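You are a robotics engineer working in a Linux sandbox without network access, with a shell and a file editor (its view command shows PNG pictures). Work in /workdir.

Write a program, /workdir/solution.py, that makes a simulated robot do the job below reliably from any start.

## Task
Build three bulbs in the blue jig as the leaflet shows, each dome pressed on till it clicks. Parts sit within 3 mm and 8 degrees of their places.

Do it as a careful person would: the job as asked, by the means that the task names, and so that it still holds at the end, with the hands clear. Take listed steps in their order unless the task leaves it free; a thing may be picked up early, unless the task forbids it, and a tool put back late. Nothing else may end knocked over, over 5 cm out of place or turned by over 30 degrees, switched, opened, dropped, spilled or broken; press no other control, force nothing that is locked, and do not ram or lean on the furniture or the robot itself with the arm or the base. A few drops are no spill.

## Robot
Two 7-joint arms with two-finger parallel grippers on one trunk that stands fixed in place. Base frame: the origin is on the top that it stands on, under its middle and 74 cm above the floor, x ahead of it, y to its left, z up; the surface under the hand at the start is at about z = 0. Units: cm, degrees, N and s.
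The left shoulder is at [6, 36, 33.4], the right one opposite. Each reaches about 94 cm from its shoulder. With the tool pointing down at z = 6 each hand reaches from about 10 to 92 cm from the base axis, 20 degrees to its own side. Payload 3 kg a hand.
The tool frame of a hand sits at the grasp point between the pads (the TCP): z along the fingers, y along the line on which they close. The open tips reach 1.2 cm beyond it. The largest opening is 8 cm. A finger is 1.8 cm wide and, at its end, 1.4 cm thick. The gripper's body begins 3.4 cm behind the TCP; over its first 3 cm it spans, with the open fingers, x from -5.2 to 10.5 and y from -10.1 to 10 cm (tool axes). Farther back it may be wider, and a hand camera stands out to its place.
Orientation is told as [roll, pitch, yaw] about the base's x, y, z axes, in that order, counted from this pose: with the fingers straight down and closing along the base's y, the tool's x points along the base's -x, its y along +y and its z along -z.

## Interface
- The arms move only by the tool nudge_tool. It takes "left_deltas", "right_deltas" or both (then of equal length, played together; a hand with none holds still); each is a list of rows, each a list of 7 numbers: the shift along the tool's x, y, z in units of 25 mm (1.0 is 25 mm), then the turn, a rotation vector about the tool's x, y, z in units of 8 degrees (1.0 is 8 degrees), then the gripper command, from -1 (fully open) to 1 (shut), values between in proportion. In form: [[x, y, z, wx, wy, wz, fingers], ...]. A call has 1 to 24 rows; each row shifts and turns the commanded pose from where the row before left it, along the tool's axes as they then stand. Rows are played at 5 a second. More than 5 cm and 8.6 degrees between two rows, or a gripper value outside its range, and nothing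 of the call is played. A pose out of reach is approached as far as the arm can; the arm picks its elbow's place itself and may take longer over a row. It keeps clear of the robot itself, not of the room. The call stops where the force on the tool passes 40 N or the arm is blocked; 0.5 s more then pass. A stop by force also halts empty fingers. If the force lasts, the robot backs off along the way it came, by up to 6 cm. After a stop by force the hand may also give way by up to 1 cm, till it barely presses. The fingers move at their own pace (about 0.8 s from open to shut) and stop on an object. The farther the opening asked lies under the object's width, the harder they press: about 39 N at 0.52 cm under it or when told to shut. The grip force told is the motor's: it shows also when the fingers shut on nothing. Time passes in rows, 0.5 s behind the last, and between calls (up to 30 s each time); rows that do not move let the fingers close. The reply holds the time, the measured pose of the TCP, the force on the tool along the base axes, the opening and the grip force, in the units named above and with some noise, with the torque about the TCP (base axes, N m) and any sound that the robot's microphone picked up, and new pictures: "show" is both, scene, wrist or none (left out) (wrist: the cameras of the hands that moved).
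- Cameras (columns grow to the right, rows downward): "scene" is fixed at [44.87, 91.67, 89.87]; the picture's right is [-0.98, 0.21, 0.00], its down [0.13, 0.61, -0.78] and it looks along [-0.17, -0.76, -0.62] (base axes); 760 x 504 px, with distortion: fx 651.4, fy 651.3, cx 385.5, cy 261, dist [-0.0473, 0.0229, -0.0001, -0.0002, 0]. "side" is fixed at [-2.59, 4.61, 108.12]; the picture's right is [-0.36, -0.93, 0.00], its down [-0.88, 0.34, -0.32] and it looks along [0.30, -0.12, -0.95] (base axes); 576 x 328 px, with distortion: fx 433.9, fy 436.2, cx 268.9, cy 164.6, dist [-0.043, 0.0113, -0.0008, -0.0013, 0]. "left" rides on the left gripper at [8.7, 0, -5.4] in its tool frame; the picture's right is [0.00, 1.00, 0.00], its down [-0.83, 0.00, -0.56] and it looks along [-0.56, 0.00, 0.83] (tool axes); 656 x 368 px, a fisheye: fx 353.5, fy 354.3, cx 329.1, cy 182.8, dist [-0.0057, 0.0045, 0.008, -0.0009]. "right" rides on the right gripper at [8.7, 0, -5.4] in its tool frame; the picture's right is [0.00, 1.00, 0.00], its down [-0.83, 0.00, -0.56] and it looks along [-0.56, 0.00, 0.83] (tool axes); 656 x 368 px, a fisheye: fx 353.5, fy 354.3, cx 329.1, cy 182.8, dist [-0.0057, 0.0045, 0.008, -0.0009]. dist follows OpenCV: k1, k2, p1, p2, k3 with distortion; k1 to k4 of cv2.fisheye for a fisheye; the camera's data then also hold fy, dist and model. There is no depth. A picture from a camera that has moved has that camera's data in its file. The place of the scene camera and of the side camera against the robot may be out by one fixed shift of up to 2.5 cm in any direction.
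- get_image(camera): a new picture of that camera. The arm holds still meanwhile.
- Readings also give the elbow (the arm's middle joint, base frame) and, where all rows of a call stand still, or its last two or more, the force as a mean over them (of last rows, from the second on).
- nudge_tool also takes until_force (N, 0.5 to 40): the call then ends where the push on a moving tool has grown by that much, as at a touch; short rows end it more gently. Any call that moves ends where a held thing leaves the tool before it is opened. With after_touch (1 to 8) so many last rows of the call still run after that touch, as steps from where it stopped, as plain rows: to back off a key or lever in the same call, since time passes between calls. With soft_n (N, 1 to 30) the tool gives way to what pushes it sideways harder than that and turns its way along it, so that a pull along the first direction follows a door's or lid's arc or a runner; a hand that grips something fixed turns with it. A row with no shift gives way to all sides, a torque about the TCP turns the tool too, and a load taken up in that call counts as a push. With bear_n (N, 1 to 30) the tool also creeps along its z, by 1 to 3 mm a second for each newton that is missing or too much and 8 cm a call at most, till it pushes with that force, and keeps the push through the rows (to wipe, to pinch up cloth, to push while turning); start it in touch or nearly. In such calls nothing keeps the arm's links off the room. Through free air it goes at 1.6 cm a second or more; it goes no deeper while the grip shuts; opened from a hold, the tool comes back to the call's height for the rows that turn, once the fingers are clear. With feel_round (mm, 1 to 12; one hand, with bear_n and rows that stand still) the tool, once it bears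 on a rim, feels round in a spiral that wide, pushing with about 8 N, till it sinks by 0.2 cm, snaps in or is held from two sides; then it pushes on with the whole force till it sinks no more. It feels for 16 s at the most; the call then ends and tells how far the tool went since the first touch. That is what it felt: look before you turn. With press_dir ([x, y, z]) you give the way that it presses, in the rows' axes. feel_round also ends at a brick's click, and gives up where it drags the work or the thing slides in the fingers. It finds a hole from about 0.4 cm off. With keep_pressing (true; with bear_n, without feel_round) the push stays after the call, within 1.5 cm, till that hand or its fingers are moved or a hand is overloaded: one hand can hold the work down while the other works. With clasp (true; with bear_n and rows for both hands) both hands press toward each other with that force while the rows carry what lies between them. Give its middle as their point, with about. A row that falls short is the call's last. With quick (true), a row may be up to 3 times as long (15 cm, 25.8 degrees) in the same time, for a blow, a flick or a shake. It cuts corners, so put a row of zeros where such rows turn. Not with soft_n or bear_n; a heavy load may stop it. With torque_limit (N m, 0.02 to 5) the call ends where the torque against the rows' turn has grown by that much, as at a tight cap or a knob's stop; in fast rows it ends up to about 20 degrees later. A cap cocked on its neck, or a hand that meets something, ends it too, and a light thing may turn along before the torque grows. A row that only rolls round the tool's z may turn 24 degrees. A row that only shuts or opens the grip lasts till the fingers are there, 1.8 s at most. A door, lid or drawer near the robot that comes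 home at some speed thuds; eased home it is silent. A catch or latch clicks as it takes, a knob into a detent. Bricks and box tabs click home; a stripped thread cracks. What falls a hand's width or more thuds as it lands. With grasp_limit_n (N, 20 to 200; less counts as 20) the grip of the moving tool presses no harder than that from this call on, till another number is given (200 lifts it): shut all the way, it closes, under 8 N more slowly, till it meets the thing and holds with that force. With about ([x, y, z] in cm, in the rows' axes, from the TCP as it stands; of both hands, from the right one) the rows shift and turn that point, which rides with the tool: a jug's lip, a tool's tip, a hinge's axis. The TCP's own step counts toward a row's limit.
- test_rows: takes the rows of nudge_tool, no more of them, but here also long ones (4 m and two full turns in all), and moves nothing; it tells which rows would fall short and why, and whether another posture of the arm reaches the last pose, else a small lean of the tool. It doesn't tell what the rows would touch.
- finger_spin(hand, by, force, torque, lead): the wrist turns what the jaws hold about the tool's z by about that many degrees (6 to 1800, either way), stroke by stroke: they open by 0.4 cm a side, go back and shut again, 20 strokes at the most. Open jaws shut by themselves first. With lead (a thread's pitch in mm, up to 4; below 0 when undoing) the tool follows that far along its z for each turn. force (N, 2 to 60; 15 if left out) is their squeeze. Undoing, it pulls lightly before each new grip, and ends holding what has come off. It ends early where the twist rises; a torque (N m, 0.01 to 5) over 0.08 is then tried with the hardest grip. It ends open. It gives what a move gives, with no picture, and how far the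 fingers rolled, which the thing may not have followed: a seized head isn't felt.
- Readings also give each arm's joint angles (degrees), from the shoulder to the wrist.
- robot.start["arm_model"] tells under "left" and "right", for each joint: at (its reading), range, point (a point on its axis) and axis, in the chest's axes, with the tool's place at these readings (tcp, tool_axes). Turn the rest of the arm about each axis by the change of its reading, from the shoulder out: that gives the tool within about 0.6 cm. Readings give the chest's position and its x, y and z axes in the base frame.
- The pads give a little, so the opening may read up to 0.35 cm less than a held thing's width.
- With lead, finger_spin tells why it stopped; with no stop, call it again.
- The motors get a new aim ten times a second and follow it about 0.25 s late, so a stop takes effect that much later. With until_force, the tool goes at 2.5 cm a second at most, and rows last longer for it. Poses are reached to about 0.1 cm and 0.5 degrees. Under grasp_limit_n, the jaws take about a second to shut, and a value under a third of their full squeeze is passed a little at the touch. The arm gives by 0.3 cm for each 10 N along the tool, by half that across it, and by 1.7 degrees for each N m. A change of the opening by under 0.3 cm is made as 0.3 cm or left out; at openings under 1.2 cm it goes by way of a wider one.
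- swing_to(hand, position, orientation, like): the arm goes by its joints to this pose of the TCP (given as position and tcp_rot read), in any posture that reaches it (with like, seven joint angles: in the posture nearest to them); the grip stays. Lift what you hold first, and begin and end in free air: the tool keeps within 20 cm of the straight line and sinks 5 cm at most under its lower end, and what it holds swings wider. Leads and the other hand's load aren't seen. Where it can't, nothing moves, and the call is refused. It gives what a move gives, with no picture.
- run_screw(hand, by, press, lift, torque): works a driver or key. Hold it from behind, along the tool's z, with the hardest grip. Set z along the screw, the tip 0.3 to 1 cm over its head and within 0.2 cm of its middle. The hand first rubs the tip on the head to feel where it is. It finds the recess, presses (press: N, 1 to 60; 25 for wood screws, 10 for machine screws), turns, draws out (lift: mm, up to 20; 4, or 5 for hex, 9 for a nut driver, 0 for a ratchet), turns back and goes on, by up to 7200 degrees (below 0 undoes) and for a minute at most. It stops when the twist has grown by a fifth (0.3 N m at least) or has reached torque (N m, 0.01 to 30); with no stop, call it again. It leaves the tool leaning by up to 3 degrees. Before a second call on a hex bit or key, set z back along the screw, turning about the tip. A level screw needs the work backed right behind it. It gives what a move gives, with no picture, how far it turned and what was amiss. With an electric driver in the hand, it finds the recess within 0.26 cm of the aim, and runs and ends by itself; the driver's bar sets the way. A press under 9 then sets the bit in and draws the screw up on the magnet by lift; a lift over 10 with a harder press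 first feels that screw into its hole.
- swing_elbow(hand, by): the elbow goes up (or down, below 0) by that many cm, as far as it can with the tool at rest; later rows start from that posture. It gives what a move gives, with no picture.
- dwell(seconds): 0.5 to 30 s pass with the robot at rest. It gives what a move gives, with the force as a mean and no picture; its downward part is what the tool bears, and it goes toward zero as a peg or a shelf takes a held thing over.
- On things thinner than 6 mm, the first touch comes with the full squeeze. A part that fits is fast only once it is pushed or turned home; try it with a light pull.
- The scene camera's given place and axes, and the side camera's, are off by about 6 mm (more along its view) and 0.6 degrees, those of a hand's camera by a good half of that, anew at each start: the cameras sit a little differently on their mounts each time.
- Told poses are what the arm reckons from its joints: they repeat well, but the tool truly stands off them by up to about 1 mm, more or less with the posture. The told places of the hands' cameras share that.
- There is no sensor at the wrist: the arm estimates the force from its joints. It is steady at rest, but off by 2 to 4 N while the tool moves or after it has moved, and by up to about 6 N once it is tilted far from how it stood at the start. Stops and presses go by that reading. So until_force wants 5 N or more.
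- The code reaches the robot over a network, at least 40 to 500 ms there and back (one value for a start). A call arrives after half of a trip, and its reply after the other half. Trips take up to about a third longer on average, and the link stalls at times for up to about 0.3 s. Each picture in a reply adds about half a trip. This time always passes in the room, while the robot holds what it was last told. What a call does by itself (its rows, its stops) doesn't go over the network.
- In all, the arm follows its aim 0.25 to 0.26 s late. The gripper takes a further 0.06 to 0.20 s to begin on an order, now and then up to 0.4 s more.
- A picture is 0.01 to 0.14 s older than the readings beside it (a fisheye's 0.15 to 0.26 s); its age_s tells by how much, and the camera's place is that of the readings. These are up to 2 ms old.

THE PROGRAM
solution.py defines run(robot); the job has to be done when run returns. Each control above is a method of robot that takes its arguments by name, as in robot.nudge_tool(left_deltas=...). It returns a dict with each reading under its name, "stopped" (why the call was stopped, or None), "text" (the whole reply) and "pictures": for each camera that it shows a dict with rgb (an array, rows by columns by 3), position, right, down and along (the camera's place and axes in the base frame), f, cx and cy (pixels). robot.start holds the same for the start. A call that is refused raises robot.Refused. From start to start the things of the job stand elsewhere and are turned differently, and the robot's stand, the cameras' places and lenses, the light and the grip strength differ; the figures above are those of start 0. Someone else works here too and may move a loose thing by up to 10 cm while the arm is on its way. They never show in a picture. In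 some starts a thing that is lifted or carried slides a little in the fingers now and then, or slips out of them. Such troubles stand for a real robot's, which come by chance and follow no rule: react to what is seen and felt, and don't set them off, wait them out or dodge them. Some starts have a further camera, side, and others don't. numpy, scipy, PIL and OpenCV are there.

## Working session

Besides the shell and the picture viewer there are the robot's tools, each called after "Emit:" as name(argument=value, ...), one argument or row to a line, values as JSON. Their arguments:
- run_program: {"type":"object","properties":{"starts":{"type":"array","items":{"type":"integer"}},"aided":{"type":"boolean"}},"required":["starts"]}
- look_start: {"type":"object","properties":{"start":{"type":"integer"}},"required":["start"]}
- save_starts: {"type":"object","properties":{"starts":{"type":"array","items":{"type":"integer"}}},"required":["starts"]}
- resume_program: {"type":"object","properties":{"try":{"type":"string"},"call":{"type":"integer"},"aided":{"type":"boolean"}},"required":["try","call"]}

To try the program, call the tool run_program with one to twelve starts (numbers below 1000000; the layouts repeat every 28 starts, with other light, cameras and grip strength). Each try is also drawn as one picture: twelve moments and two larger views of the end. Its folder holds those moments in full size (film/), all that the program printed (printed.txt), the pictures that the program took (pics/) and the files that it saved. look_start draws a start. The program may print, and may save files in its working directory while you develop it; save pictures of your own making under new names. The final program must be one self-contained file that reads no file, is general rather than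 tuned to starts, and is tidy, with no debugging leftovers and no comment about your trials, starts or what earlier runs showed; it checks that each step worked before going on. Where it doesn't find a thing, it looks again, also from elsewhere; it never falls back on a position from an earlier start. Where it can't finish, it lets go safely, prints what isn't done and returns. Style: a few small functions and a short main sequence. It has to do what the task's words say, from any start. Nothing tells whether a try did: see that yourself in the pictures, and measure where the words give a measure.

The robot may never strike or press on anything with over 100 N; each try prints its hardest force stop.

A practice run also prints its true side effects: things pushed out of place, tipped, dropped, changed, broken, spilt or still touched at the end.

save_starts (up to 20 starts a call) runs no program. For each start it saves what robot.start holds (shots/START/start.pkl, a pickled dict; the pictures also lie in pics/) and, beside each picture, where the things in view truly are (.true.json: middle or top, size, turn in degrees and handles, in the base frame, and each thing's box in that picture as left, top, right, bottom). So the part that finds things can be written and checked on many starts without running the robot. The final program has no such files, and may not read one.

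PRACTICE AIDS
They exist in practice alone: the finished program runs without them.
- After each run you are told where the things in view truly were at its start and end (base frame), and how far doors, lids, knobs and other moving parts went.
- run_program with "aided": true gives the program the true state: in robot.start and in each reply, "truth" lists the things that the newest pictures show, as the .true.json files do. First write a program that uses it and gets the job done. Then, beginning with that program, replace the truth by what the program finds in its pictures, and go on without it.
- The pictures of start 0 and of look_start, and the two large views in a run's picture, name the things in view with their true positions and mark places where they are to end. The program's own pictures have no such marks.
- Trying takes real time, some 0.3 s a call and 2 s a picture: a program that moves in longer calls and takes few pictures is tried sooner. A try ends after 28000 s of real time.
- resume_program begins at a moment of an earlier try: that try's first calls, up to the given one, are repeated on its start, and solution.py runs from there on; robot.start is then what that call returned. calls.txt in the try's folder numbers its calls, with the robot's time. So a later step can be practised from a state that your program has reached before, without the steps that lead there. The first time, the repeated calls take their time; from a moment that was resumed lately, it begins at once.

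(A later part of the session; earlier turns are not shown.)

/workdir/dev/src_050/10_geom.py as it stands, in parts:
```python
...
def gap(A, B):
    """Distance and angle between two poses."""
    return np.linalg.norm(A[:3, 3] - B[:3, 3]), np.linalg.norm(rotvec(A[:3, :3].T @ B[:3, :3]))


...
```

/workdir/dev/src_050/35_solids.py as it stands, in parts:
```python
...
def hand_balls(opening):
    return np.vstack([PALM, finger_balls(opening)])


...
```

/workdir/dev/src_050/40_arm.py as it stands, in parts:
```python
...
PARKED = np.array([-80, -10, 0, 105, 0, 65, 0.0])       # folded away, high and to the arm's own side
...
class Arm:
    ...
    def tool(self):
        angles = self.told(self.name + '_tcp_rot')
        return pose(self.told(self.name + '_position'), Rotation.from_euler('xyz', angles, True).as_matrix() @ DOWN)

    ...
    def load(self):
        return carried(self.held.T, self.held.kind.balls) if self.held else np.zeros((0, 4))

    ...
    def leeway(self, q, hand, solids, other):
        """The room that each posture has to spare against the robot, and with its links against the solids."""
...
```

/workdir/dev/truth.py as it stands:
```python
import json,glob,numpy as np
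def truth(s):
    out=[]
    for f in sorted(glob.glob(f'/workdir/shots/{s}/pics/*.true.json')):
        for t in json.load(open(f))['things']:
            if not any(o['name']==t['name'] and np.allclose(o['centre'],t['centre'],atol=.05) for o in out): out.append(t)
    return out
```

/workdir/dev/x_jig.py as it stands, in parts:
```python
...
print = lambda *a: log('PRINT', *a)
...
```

```bash
cd /workdir && cat > dev/t_dur3.py <<'EOF'
__name__='x'
exec(open('/workdir/dev/t_plan.py').read())
arms,b,d=load(502); A=arms[1]
q0=np.array([ -0.1,-25.,0.2,125.,-0.1,80.,19.9]); qs=np.array([-6.9,1.1,13.6,137.3,-23.8,46.2,11.7]); T=A.chain.tool(np.array([-18.13,-4.85,13.8,153.7,-141.8,-27,49.3]))[0]
print([(round(s,2),np.round(gap(A.chain.tool(q0+(qs-q0)/s)[0],T))) for s in np.arange(.15,.7,.07)])
R=[r for r in pickle.load(open('/workdir/dev/swings.pkl','rb')) if not r[7]]
off=np.array([np.abs(r[3]-r[2]).max() for r in R]); L=np.array([r[2] for r in R])
print([(x,int((off>x).sum())) for x in (7,15,30,60,100)])
for i in np.argsort(-off)[:22]: r=R[i]; print(r[6][4:],r[9][0],r[1].round().astype(int),r[2].round().astype(int),r[3].round().astype(int))
print('q6<-26',(L[:,5]<-26).sum(), np.percentile(off[L[:,5]<-26],[50,90,99,100]))
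EOF
python3 dev/t_dur3.py | sed 's/  */ /g; s/array//g; s/np.float64//g'; sed -n '1,28p;128,215p' src/40_arm.py
```

```text
[((0.15), ([23., 53.])), ((0.22), ([ 39., 155.])), ((0.29), ([37., 78.])), ((0.36), ([30., 42.])), ((0.43), ([23., 35.])), ((0.5), ([20., 43.])), ((0.57), ([18., 52.])), ((0.64), ([17., 61.]))]
[(7, 496), (15, 95), (30, 30), (60, 16), (100, 13)]
start184 l [-113 -67 14 26 64 152 77] [-148 -67 -65 8 94 177 117] [ 46 42 -19 28 -54 176 -157]
start194 r [ 86 42 -51 60 -98 120 79] [-85 -88 63 58 -48 87 73] [ 86 48 -39 57 -124 121 75]
start194 r [-84 -39 114 65 -77 116 80] [-85 -64 88 61 -62 101 77] [ 86 42 -51 60 -98 120 79]
start184 l [-81 -5 86 86 -8 100 84] [-128 -93 50 75 2 160 107] [-47 64 106 81 -4 146 -61]
start194 r [-103 -74 14 143 -6 143 112] [-158 -93 -58 111 41 121 55] [ 2 24 90 99 56 172 2]
start227 l [-104 23 51 90 -10 56 49] [-135 61 112 124 -29 -11 102] [-29 -19 -18 117 112 40 10]
start227 l [-101 22 47 90 -7 56 47] [-135 61 112 124 -29 -11 102] [-30 -19 -18 117 111 40 10]
start227 l [-101 22 46 90 -7 57 47] [-135 61 112 124 -29 -11 102] [-29 -19 -18 117 111 40 10]
start227 l [-105 24 52 90 -12 57 50] [-135 61 112 124 -29 -11 102] [-29 -19 -18 117 111 40 10]
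start227 l [-101 22 47 90 -7 56 47] [-135 61 112 124 -29 -11 102] [-29 -19 -18 117 111 40 10]
start184 r [ 28 -86 2 158 18 85 -16] [ 36 -97 3 159 21 86 -19] [-102 -95 -3 140 27 171 -136]
start184 l [-161 24 -160 140 -28 153 -2] [-111 65 -146 119 -24 113 -14] [-151 -43 -26 102 -31 169 81]
start293 r [ 85 0 -124 115 -157 -27 100] [ 17 1 -63 105 -81 46 53] [ 119 0 -165 105 -82 47 53]
start202 l [-124 15 96 102 97 36 16] [-121 92 114 128 14 4 -55] [-150 22 105 121 106 64 -95]
start202 l [-125 15 97 103 97 35 15] [-121 93 114 128 14 4 -55] [-150 23 106 121 106 62 -96]
start184 l [-47 64 106 81 -4 146 -61] [-114 -96 42 100 -5 168 -32] [-77 -58 53 107 32 152 55]
start377 r [ 87 0 -127 115 -157 -27 102] [ 18 0 -64 105 -82 46 55] [ 74 0 -120 105 -82 46 54]
start207 l [-134 41 55 100 80 53 -52] [-128 79 111 126 50 76 -79] [-144 31 103 123 82 115 -93]
start298 r [-13 -10 -23 156 -4 68 3] [-74 0 34 150 77 20 30] [-30 0 -10 150 77 20 30]
start183 l [-136 40 56 100 78 54 -50] [-128 77 107 124 48 78 -74] [-139 33 97 121 77 112 -89]
start183 l [-136 40 56 100 78 54 -50] [-128 77 107 124 48 78 -74] [-139 33 97 121 77 113 -88]
start497 l [ 73 -76 -4 158 51 103 68] [ 80 -93 -8 172 61 101 86] [ 36 -90 3 168 72 139 70]
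q6<-26 962 [ 3.82 8.52 18.17 29.75]
# ---------------------------------------------------------------- moving an arm

LOOSE_HEIGHT = 7.4      # no loose part stands higher
TRAVEL_MARGIN = 1.5
PARKED = np.array([-80, -10, 0, 105, 0, 65, 0.0])       # folded away, high and to the arm's own side


class Stuck(Exception):
    """A step can't be done as it was planned."""


class Impasse(Exception):
    """The job can't go on."""


class Refusal(Stuck):
    """The robot has refused a call, and nothing has moved."""


def hide_fingers(view, tool, opening):
    for section in ([(-0.25, 1.4), (1.6, 1.4), (-0.25, -1.0), (1.9, -0.5)],
                    [(0, -0.5), (1.8, -0.3), (2.9, -2.0), (2.9, -3.4), (0.6, -3.4)]):
        corners = np.array([(x, opening / 2 + y, z) for y, z in section for x in (-1.15, 1.15)])
        for side in (1, -1):
            view.hide(apply(tool, corners * [1, side, 1]))


class Arm:
    def leeway(self, q, hand, solids, other):
        """The room that each posture has to spare against the robot, and with its links against the solids."""
        links = self.chain.balls(q)
        fore = np.concatenate([links[:, LINK_BALLS[:, 0] >= 4], carried(self.chain.tool(q), hand)], 1)
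        bulky = fore[:, fore[0, :, 3] > 1]
        return np.min([clearance(links[:, 7:], solids) - 2, lowest(links[:, 7:]) - 1, clearance(fore, self.keep_out),
                       apart(bulky, links[:, LINK_BALLS[:, 0] <= 1]) - 3,
                       apart(np.concatenate([links[:, 5:13], bulky], 1), self.other.balls(other)[None]) - 4.5], 0)

    def posture(self, poses, hand, solids, least=0):
        """The easiest posture at the first of the poses from which the tool can pass through all, and its cost."""
        q = self.chain.postures(poses[-1], 6)
        cost = np.abs(q[:, [2, 4]]).sum(1) / 150 + np.abs(q - self.joints).max(1) / 200
        for failed in self.failed:
            cost += 6 * (np.abs(q - failed)[:, :6].max(1) < 30)
        order = np.argsort(cost + np.maximum(14 - self.chain.slack(q), 0) / 4)
        for batch in filter(len, (order[:6], order[6:60:2])):
            at, slack, leeway = q[batch], 99.0, 99.0
            for T in poses[::-1]:
                at, there = self.chain.follow(at, T)
                slack = np.minimum(slack, self.chain.slack(at) * there)
                leeway = np.minimum(leeway, self.leeway(at, hand, solids, PARKED))
            total = cost[batch] + np.maximum(14 - slack, 0) / 4 + np.maximum(2 - leeway, 0)
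            total[(slack < 2.5) | (leeway < least)] = np.inf
            if np.isfinite(total.min()):
                return at[total.argmin()], total.min()
        return None, np.inf

    def room(self, q, solids, ends, extra):
        """The room to spare in each posture on the way.

        Away from the ends, the hand keeps above all loose parts and up to extra farther from all things.
        With a load, it keeps pointing downward."""
        tools, hand = self.chain.tool(q), hand_balls(self.width)
        balls = carried(tools, np.vstack([hand, self.load]))
        away = cdist(tools[:, :2, 3], ends[:, :2]).min(1) - 7
        gaps = np.minimum(clearance(balls, solids), lowest(balls) - LOOSE_HEIGHT * (away > 0))
        downward = 20 * (-tools[:, 2, 2] - (0.25 if self.held else -2))
        return np.min([gaps - TRAVEL_MARGIN - np.clip(away / 6, 0, extra), downward,
                       self.leeway(q, hand, solids, self.other.joints) + 0.7], 0)

    def can_swing(self, a, b, *setting):
        """Whether the tool keeps near enough to the straight line from a to b, and the way is clear.

        The way may be as tight as its ends; from a very tight end, it has to lead straight into the free."""
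        if any(np.abs(np.r_[a, b] - pair).max() < 10 for pair in self.refused):
            return False
        q = np.linspace(a, b, int(np.abs(b - a).max() / 1.5) + 3)
        way = self.chain.tool(q)[:, :3, 3]
        chord = np.linspace(way[0], way[-1], 30)
        if cdist(way, chord).min(1).max() > 16 or way[:, 2].min() < min(way[0, 2], way[-1, 2]) - 3.5:
            return False
        room = self.room(q, *setting)
        gained = np.minimum(np.maximum.accumulate(room), np.maximum.accumulate(room[::-1])[::-1])
        return (room + 0.1 > np.maximum(min(room[0], room[-1], 0), np.minimum(gained, -0.8))).all()

    def waypoints(self, ends):
        """Postures by way of which the arm might get from the one end to the other."""
        tools = self.chain.tool(ends)
        raised = [self.chain.follow(ends, pose(shift) @ tools, lever, 6)[0] for shift, lever in (
            (4 * Z, 25), (9 * Z, 25), (9 * Z, 2), (17 * Z, 10), (30 * Z, 5), ([10, 0, 10], 10), ([-10, 0, 10], 10),
            ([8, 20 * self.side, 14], 5), ([5, -20 * self.side, 14], 5))]
        hubs = [[q1, -25, 0, 125, 0, 80, q7] for q1 in range(-90, 91, 45) for q7 in (-100, 20)]
        middles = ends.mean(0) + grid([0], [-25, 0], [0], [-25, -50], [0], [0, 30], [0])
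        return self.chain.limited(np.vstack([*raised, hubs, middles, *self.trail[-10:]]))

    def short_way(self, ends, setting):
        """The shortest chain of clear swings by the waypoints, or None."""
        nodes = self.waypoints(ends)
        nodes = np.vstack([ends, nodes[self.room(nodes, *setting) > -0.1]])
        places = self.chain.tool(nodes)[:, :3, 3]
        cost, clear = 1 + cdist(nodes, nodes, 'chebyshev') / 90 + cdist(places, places) / 25, set()
        for _ in range(300):
            before = dijkstra(cost, indices=1, return_predecessors=True)[1]
            path = [0]
            while path[-1] not in (1, -9999):
                path.append(before[path[-1]])
            if path[-1] != 1:
                break
            for i, j in set(zip(path, path[1:])) - clear:
                if not self.can_swing(nodes[i], nodes[j], *setting):
                    cost[i, j] = cost[j, i] = 0
                    break
                clear.add((i, j))
            else:
                return list(nodes[path[1:]])
        return None
```

```bash
cd /workdir && cat > dev/t_dur4.py <<'EOF'
__name__='x'
exec(open('/workdir/dev/t_plan.py').read())
arms,b,d=load(502); AR={'left':arms[0],'right':arms[1]}
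R=pickle.load(open('/workdir/dev/swings.pkl','rb'))
R=[r for r in R if not r[7] or '502' in r[6]]
m=np.array([np.abs(r[3]-r[1]).max() for r in R]); t=np.array([r[0] for r in R]); runs=np.array([r[6] for r in R])
e=t-(1.14+0.0215*m)
for u in set(runs): e[runs==u]-=np.median(e[runs==u])
F=[]
for r,ee,mm in zip(R,e,m):
    if r[7]: ee=3; q1=r[2]; mm=142
    else: q1=r[3]
    if mm<100 or ee>6 or np.abs(q1-r[2]).max()>10: continue
    A=AR[r[9]]; q=np.linspace(r[1],q1,40); way=A.chain.tool(q)[:,:3,3]; ch=np.linspace(way[0],way[-1],40)
    lw=A.leeway(q,hand_balls(r[8]),[],PARKED)
    F.append((ee,mm,cdist(way,ch).min(1).max(),np.linalg.norm(way-ch,axis=1).max(),min(way[0,2],way[-1,2])-way[:,2].min(),q[:,5].min(),lw.min(),np.abs(q1-r[1])[4],q[:,3].max()))
F=np.array(F); bad=F[:,0]>1.8
print(len(F)); print('e m near param sink q6min leeway dq5 q4max'); print(F[bad].round(1))
print(np.percentile(F[~bad],[1,10,50,90,99,100],axis=0).round(1))
k=(F[:,5]<-24)&(F[:,7]>130); print(k.sum(), np.sort(F[k][:,0]).round(1)); print(np.percentile(F[k&~bad],[0,10,50,90,100],axis=0).round(1))
EOF
python3 dev/t_dur4.py
```

```text
931
e m near param sink q6min leeway dq5 q4max
[[  3.4 154.6   9.5  10.7   0.1 -27.7   3.1 154.6 152.2]
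 [  3.1 150.2   7.7   9.2   0.  -28.    0.4 150.2 157.1]
 [  3.5 155.2   9.2  10.6   0.1 -27.8   3.1 155.2 151.8]
 [  2.8 146.3   7.2   8.7   0.  -29.1   0.4 146.3 157.7]
 [  1.8 166.7  16.4  21.2   1.6  28.8   3.3   7.8 167.3]
 [  3.3 155.    9.6  10.8   0.1 -27.5   3.1 155.  152.1]
 [  3.  149.3   7.7   9.1   0.  -28.5   0.5 149.3 156.9]
 [  3.1 151.8   9.3  10.5   0.1 -28.1   3.1 151.8 152.5]
 [  5.8 102.1   8.    8.    0.   40.3   6.   43.1 137.9]
 [  3.  142.   15.4  21.1   0.  -27.    6.  141.7 153.7]]
[[ -0.2 100.    0.5   0.5   0.  -29.3  -0.6   0.1  86.8]
 [ -0.1 103.8   2.    2.4   0.  -27.9   0.5   2.2 120.4]
 [  0.  141.1  12.3  14.    0.  -12.2   5.3 106.3 151.5]
 [  0.6 172.6  15.5  20.7   1.9  65.4   6.  158.3 165.7]
 [  1.  205.1  16.   23.3   3.5  96.6   6.  170.9 168.3]
 [  1.5 273.1  16.1  27.7   4.5 118.6   6.  177.9 171.1]]
353 [-0.2 -0.2 -0.1 -0.1 -0.1 -0.1 -0.1 -0.1 -0.1 -0.1 -0.1 -0.1 -0.1 -0.1 -0.1 -0.1 -0.1 -0.1 -0.1 -0.1 -0.1 -0.1 -0.1 -0.1 -0.1 -0.1 -0.1 -0.1 -0.1 -0.1 -0.1 -0.1 -0.1 -0.1 -0.1 -0.1 -0.1 -0.1 -0.1
 -0.1 -0.1 -0.1 -0.1 -0.1 -0.1 -0.1 -0.1 -0.1 -0.1 -0.1 -0.1 -0.1 -0.1 -0.1 -0.1 -0.1 -0.1 -0.1 -0.1 -0.1 -0.1 -0.1 -0.1 -0.1 -0.1 -0.1 -0.1 -0.1 -0.  -0.  -0.  -0.  -0.  -0.  -0.  -0.  -0.  -0.
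 -0.  -0.  -0.  -0.  -0.  -0.  -0.  -0.  -0.  -0.  -0.  -0.  -0.  -0.  -0.  -0.  -0.  -0.  -0.  -0.  -0.  -0.  -0.  -0.  -0.  -0.  -0.  -0.  -0.  -0.  -0.  -0.  -0.  -0.  -0.  -0.  -0.  -0.  -0.
 -0.  -0.  -0.  -0.  -0.  -0.  -0.  -0.  -0.  -0.  -0.   0.   0.   0.   0.   0.   0.   0.   0.   0.   0.   0.   0.   0.   0.   0.   0.   0.   0.   0.   0.   0.   0.   0.   0.   0.   0.   0.   0.
  0.   0.   0.   0.   0.   0.   0.   0.   0.   0.   0.   0.   0.   0.   0.   0.   0.   0.   0.   0.   0.   0.   0.   0.   0.   0.   0.   0.   0.   0.   0.   0.   0.   0.   0.   0.   0.   0.   0.
  0.1  0.1  0.1  0.1  0.1  0.1  0.1  0.1  0.1  0.1  0.1  0.1  0.1  0.1  0.1  0.1  0.1  0.1  0.1  0.1  0.1  0.1  0.1  0.1  0.1  0.1  0.1  0.1  0.1  0.1  0.1  0.1  0.1  0.1  0.1  0.1  0.1  0.1  0.1
  0.1  0.1  0.1  0.1  0.1  0.1  0.1  0.1  0.1  0.2  0.2  0.2  0.2  0.2  0.2  0.2  0.2  0.2  0.2  0.2  0.2  0.2  0.2  0.2  0.2  0.2  0.2  0.2  0.2  0.2  0.2  0.2  0.2  0.2  0.2  0.2  0.3  0.3  0.3
  0.3  0.3  0.3  0.3  0.3  0.3  0.3  0.3  0.3  0.4  0.4  0.4  0.4  0.4  0.4  0.4  0.4  0.4  0.4  0.4  0.5  0.5  0.5  0.5  0.5  0.5  0.5  0.5  0.5  0.5  0.5  0.6  0.6  0.6  0.6  0.6  0.6  0.6  0.6
  0.6  0.6  0.7  0.7  0.7  0.7  0.7  0.7  0.7  0.7  0.7  0.7  0.8  0.8  0.8  0.8  0.8  0.8  0.8  0.8  0.8  0.8  0.9  0.9  0.9  0.9  0.9  1.   1.   1.   1.   1.   1.2  2.8  3.   3.   3.1  3.1  3.3
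  3.4  3.5]
[[ -0.2 130.9   4.7   8.6   0.  -31.9  -0.8 130.9 114.3]
 [ -0.1 143.9  10.9  15.3   0.  -28.4   0.4 143.8 143.6]
 [  0.  156.2  14.4  17.5   0.1 -27.4   4.6 155.9 155.8]
 [  0.6 168.1  15.7  22.1   2.7 -26.9   6.  162.9 168. ]
 [  1.2 205.6  16.   25.    4.5 -24.1   6.  177.9 168.5]]
```

```bash
cd /workdir && f() { awk -v a=$2 -v b=$3 '$1>=a && $1<=b' runs/051_start$1/log.txt | grep -v "PRINT\|recover\|REFUSED" | sed 's/  */ /g' | cut -c1-150; }; f 496 156 215 | head -30; echo; f 497 318 352; echo; f 504 394 470 | grep -v " pic \|search"; f 507 440 520 | grep -v " pic \|search" | tail -32
```

```text
 156 306.6 NOTE drop body [ 26.9 -21. 5.9] [-2.28 1.85 1.16]
 160 311.9 search [body driver plate dome] [ 26.96 -21.07 15.92] 36
 163 315.9 pic 27 l T[ 26.57 -21.37 28.2 ][ 3.8 34.1 -13.3]
 163 315.9 inspect <body [ 27.04 -21.18 1.12] yaw0 tilt0.0 m0.97 d36>
 166 323.0 pic 28 l T[ 30.34 -23.72 12.87][ 11.9 33.1 -38.5]
 166 323.0 pocket_turn = 89.00 
 166 323.0 pick <plan left <body [ 27.04 -21.13 1.11] yaw89 tilt0.0 m0.89 d21> cost0.7 sock1 goal[ 29.19 -22.99 1.2 ] g[ 0. 0. -165.]>
 170 330.4 pic 29 l T[ 27.06 -21.11 10.68][ 0. 0. -76.]
 170 330.4 REFIT body True moved [-0.02 -0.02 0.04] err [ 0.02 -0.25 -0.05] tilt 0.0/0 yaw 89/90.0
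 175 336.8 insert <plan left <body [ 27.02 -21.15 1.15] yaw89 tilt0.0 m0.89 d21> cost0.7 sock1 goal[ 29.19 -22.99 1.2 ] g[ 0. 0. -165.]>
 177 337.9 pic 30 l T[ 29.19 -22.95 10.7 ][ 0. 0. -74.7]
 177 337.9 HELD body m0.88 w5.69 prior err [-0.18 -0.09 0.05] err [-0.14 -0.06 0.02] tilt 0.7/0 yaw 90/91.0
 177 337.9 SEAT shift [-0.03 -0.21 0.01] err [-0.18 -0.09 -0.01] REL [-0.04 -0.03 -0.02]
 180 342.7 ! row 11 F by as muc [ 29.2 -23.23 7.13] w 5.69 foot 1.21
 182 345.0 check <plan left <body [ 29.19 -22.99 1.2 ] yaw-90 tilt0.0 m0.89 d21> cost0.7 sock1 goal[ 29.16 -23.2 1.2 ] g[ 0. 0. -165.]>
 185 348.4 pic 31 l T[ 32.53 -25.46 12.38][ 11.4 32.9 -37.3]
 185 348.4 pocket_turn = 1.00 
 185 348.4 search [body] [ 29.19 -22.99 0. ] 36 
 188 352.0 pic 32 l T[ 35.18 -23.41 28.27][ 1.9 34.1 -6.9]
 194 368.0 pic 33 r T[ 14.47 -13.51 28.28][-20.8 29.9 66.9]
 194 368.0 inspect <body [ 22.3 -28.76 0.55] yaw-59 tilt67.2 m0.69 d40>
 197 380.4 pic 34 r T[ 28.87 -31.92 14.24][-3. 34.2 9.9]
 197 380.4 STUCK the body is gone
 198 382.9 search [body driver plate dome] [ 28.87 -31.92 14.24] 36
 201 385.6 pic 35 r T[ 29.76 -36.02 28.27][-0. 34.1 0.1]
 204 391.4 pic 36 r T[ 43.16 -33.77 28.27][-0.8 34.3 3.3]
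 204 391.4 NOTE plan108s
 204 391.4 inspect <body [ 28.93 -31.63 3.94] yaw9 tilt103.8 m1.00 d35>
 207 425.1 pic 37 r T[ 28.34 -31.66 14.51][-3.3 34.4 10.6]
 207 425.1 STUCK the body is gone

 318 659.0 NOTE drop plate [28.4 8. 10.3] [-0.76 -0.16 0.46]
 322 665.5 search [body driver plate dome] [28.37 7.98 16. ] 36
 322 665.5 check <plan right <plate [29.1 8.19 7.1 ] yaw-90 tilt0.0 m1.00 d21> cost1.5 sock2 goal[29.1 8.19 7.1 ] g[-0. 0. 30.]>
 327 672.0 ! row 3 F by as muc [29.12 8.24 10.42] w 0.0 
 328 673.0 press = 0.72 
 332 678.9 ! row 3 F by as muc [29.07 8.3 9.62] w 1.89 
 332 678.9 STUCK something is in the way to the plate
 333 680.2 search [body driver plate dome] [29.07 8.3 9.62] 36
 336 684.6 pic 56 r T[34.7 10.53 28.28][-17.5 31.3 56.3]
 336 684.6 inspect <plate [12.42 -0.1 -0.02] yaw0 tilt0.0 m0.90 d25>
 339 692.3 pic 57 r T[13.23 3.98 11.88][-23.9 28.6 77.1]
 339 692.3 pick <plan right <plate [12.32 -0.13 0.02] yaw0 tilt0.0 m1.00 d21> cost4.7 sock1 goal[29.11 16.99 7.1 ] g[ 26. -3. 163.]>
 344 703.2 pic 58 r T[12.5 -0.18 10.28][ 25.8 -3.5 162.8]
 344 703.2 REFIT plate True moved [-0.01 0.04 -0.03] err [ 0.01 0.11 -0.01] tilt 0.0/0 yaw 0/168.0
 351 719.1 NOTE drop plate [29.7 17.2 10.3] [0.6 0.31 0.42]

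 394 805.8 ! row 2 F by as much [29.24 -4.2 10.6 ] w 1.92 
 394 805.8 STUCK something is in the way to the plate
 398 811.0 inspect <plate [30.53 -3.67 8. ] yaw-90 tilt0.0 m0.23 d29>
 401 815.6 pick <plan left <plate [30.53 -3.67 8. ] yaw-90 tilt0.0 m0.40 d21> cost2.5 sock1 goal[ 29.2 -12.98 7.1 ] g[ 0. 0. 15.]>
 405 821.6 REFIT plate True moved [0. 0. 0.] err [-0.07 -0.07 0. ] tilt 0.0/0 yaw -90/123.0
 411 830.4 NOTE drop plate [ 29. -12.5 10.8] [-0.24 0.44 0.89]
 415 835.5 check <plan left <plate [ 29.2 -12.98 7.1 ] yaw-91 tilt0.0 m0.40 d21> cost2.5 sock1 goal[ 29.2 -12.98 7.1 ] g[ 0. 0. 15.]>
 419 840.0 ! row 2 F by as much [ 29.24 -13.08 11.67] w 0.0 
 420 840.9 press = 1.97 
 424 845.7 ! row 2 F by as much [ 29.24 -13.08 11.44] w 1.9 
 424 845.7 STUCK something is in the way to the plate
 441 933.8 ! row 3 F by as much [ 29.28 -11.9 10.31] w 0.0 
 442 934.8 press = 0.61 
 446 940.4 ! row 3 F by as much [ 29.28 -11.85 9.28] w 1.89 
 447 941.9 STUCK the plate doesn't sit right
 449 945.0 put_aside left 
 449 945.0 set_down <plan left <plate [ 29.25 -11.79 10.41] yaw0 tilt0.0 m1.00 d0> cost0.2 sockNone goal[ 14.27 -11.02 0. ] g[ 0. 0. -60.]>
 453 949.2 HELD plate m0.83 w1.09 prior err [0.04 0.05 0.09] err [-0.02 0.11 0.18] tilt 6.6/14 yaw -30/141.0
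 456 956.5 ! row 8 F by as much [ 14.2 -11.17 1.79] w 1.09 foot -0.22
 458 959.6 inspect <plate [ 14.27 -11.02 0. ] yaw-30 tilt0.0 m1.00 dinf>
 461 963.5 pick <plan left <plate [ 14.28 -10.83 0.02] yaw-30 tilt0.0 m1.00 d21> cost0.7 sock2 goal[ 29.27 -11.82 7.1 ] g[ 0. 0. -60.]>
 465 969.7 REFIT plate True moved [-0.03 -0.01 -0.02] err [ 0.05 0.07 -0. ] tilt 0.0/0 yaw -30/139.0
 470 981.6 insert <plan left <plate [ 14.25 -10.83 -0. ] yaw-30 tilt0.0 m1.00 d21> cost0.7 sock2 goal[ 29.27 -11.82 7.1 ] g[ 0. 0. -60.]>
 472 982.9 HELD plate m0.89 w1.09 prior err [ 0.09 0.02 -0.14] err [0.01 0.17 0.18] tilt 0.6/0 yaw -0/166.0
 472 982.9 SEAT shift [ 0.02 0.2 -0.07] err [0.11 0.17 0.07] REL [ 0.1 -0. -0.12]
 475 989.0 ! row 7 F by as much [ 29.21 -11.66 8.87] w 1.09 foot 6.93
 477 991.7 check <plan left <plate [ 29.27 -11.82 7.1 ] yaw-90 tilt0.0 m1.00 d21> cost0.7 sock2 goal[ 29.29 -11.62 7.1 ] g[ 0. 0. -60.]>
 481 997.3 ! row 5 F by as much [ 29.28 -11.57 9.73] w 0.0 
 482 998.6 press = 0.03 
 482 998.6 inspect <plate [46.23 16.96 -0.02] yaw120 tilt0.0 m0.85 d28>
 486 1003.4 pick <plan left <plate [46.22 16.98 0.03] yaw120 tilt0.0 m1.00 d21> cost0.7 sock1 goal[29.27 -3.02 7.1 ] g[ -0. -0. -135.]>
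 490 1010.0 REFIT plate True moved [-0.04 0.01 -0.03] err [-0.02 0.18 -0. ] tilt 0.0/0 yaw 120/16.0
 496 1023.2 insert <plan left <plate [46.18 16.98 -0. ] yaw120 tilt0.0 m1.00 d21> cost0.7 sock1 goal[29.27 -3.02 7.1 ] g[ -0. -0. -135.]>
 498 1024.5 HELD plate m0.92 w1.09 prior err [ 0.03 -0.04 -0.01] err [0.06 0.05 0.16] tilt 1.3/0 yaw 59/-45.0
 498 1024.5 SEAT shift [-0.01 0.16 -0.09] err [0.12 0.08 0.09] REL [ 0.06 0.03 -0.08]
 501 1029.8 ! row 7 F by as much [29.19 -2.83 8.64] w 1.09 foot 6.93
 503 1032.3 check <plan left <plate [29.27 -3.02 7.1 ] yaw-91 tilt0.0 m1.00 d21> cost0.7 sock1 goal[29.25 -2.87 7.1 ] g[ -0. -0. -135.]>
 507 1037.9 ! row 5 F by as much [29.32 -2.98 9.71] w 0.0 
 508 1039.1 press = 0.01 
 511 1054.4 real 1101.5608954429626 cpu 199.121149239
```

```bash
cd /workdir; ls src; wc -l src/*.py; ls runs | tail -5
```

```text
10_geom.py
20_cam.py
30_kin.py
35_solids.py
40_arm.py
50_edges.py
55_shapes.py
60_find.py
65_bench.py
70_plan.py
75_look.py
78_close.py
80_act.py
90_main.py
   102 src/10_geom.py
    97 src/20_cam.py
    94 src/30_kin.py
    87 src/35_solids.py
   328 src/40_arm.py
   110 src/50_edges.py
   147 src/55_shapes.py
   303 src/60_find.py
   148 src/65_bench.py
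   341 src/70_plan.py
   131 src/75_look.py
    97 src/78_close.py
   307 src/80_act.py
   108 src/90_main.py
  2400 total
051_start502
051_start504
051_start505
051_start506
051_start507
```

```bash
cd /workdir; ./mk.sh && bash dev/imp.sh; awk 'length>120' solution.py | wc -l; wc -l solution.py; grep -nE "open\(|pickle|truth|imwrite|np\.save|np\.load" solution.py; cat src/90_main.py; cp -r src dev/src_052
```

```text
imports ok
0
2400 solution.py
# ---------------------------------------------------------------- the job

def rise(arm):
    """Takes the hand and its load up, clear of all parts."""
    top = above(arm.sent, (np.vstack([hand_balls(8), arm.load]), LOOSE_HEIGHT + 2))
    if arm.sent[2, 3] < 15:
        with suppress(Stuck):
            lift(arm, max(top[2, 3], arm.sent[2, 3] + 3), slant(arm, arm.sent))


def free_hands(arms, bench):
    """Gets both hands empty and up in the free."""
    for arm in arms:
        if arm.held:
            arm.call('dwell', seconds=1)
        if not arm.holds:
            arm.held = None
        rise(arm)
        if arm.holds:
            put_aside(arm, bench)


def advance(arms, bench, kind):
    """Takes the next step toward a part of this kind in each socket."""
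    if bench.unchecked:
        return check(bench, bench.unchecked)
    if not bench.loose(kind):
        search_anew(arms, bench, kind, bench.jig[:3, 3])
    plan = choose_plan(arms, bench, kind)
    if plan is None:
        raise Impasse(f'no {kind.name} can be brought into the jig')
    if not plan.part.inspected:
        inspect(arms, bench, plan.part)
    elif isinstance(plan, Stroke):
        drag(bench, plan)
        inspect(arms, bench, plan.part)
    elif plan.part.kind is PLATE and plan.part.on_head:
        pick(bench, plan)
        pass_on(bench, plan)
    else:
        pick(bench, plan)
        (set_down if plan.socket is None else put_in)(bench, plan)


def recover(arms, bench):
    """After a step has failed: frees the hands and looks for what may have got lost."""
    where = min((arm.tool[:3, 3] for arm in arms if not arm.parked), key=lambda p: p[2], default=bench.jig[:3, 3])
    free_hands(arms, bench)
    bench.seen[:] = False
    search(arms, bench, KINDS, where, 36)


def fit_all(arms, bench, kind):
    failed = False
    for _ in range(60):
        try:
            if failed:
                recover(arms, bench)
            if not bench.open_sockets(kind) and not bench.unchecked:
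                return
            advance(arms, bench, kind)
            failed = False
        except Stuck as trouble:
            print(f'Trying again, as {trouble}.')
            failed = True
    raise Impasse(f'a {kind.name} could not be fitted')


def put_down_here(arm):
    """Lowers what the hand holds till it touches, and lets go."""
    arm.move(above(arm.sent, (arm.load, -0.5)), 1.0, until_force=6)
    let_go(arm, min(arm.width + 1.4, 8))


def withdraw(arms, bench):
    """Parks both arms with empty hands."""
    for attempt in range(5):
        with suppress(Stuck):
            for arm in arms:
                if arm.holds and attempt > 1:
                    put_down_here(arm)
            free_hands(arms, bench)
            for arm in arms:
                arm.park(bench.solids())
            return


def not_done(bench):
    """What each socket still lacks, in words."""
    sure = [len(bulb) - bool(bench.unchecked and bench.unchecked.socket == i) for i, bulb in enumerate(bench.bulbs)]
    return '; '.join(f'socket {i + 1} lacks its ' + ', '.join(kind.name for kind in KINDS[count:])
                     for i, count in enumerate(sure) if count < len(KINDS))


def run(robot):
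    reading, bench = dict(robot.start), Bench()
    arms = left, right = Arm(robot, reading, 'left'), Arm(robot, reading, 'right')
    left.other, right.other = right, left
    try:
        for arm in arms:
            lift(arm, max(arm.sent[2, 3], 36))
        withdraw(arms, bench)
        survey(arms, bench)
        for kind in KINDS:
            fit_all(arms, bench, kind)
    except (Stuck, Impasse) as trouble:
        print(f'Not finished, as {trouble}: {not_done(bench)}.')
    withdraw(arms, bench)
```

```bash
cd /workdir; cat dev/plan_all.sh; cat mk.sh; cat dev/imp.sh
```

```text
cd /workdir; L=($(cat dev/latest_benches.txt))
timeout 570 python3 dev/t_plan.py ${L[@]:0:14} > dev/tp_a.txt 2>&1 &
timeout 570 python3 dev/t_plan.py ${L[@]:14} > dev/tp_b.txt 2>&1; wait
cat dev/tp_a.txt dev/tp_b.txt | wc -l; grep -h "FAIL\|Error" dev/tp_a.txt dev/tp_b.txt; awk '{print $1":"$NF}' dev/tp_a.txt dev/tp_b.txt | xargs
#!/bin/bash
cd /workdir; cat src/*.py "$@" > solution.py; python3 -c "import ast;ast.parse(open('solution.py').read())"
cd /tmp && python3 -c "
import importlib.util
s=importlib.util.spec_from_file_location('s','/workdir/solution.py');m=importlib.util.module_from_spec(s);s.loader.exec_module(m);print('imports ok')"
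```

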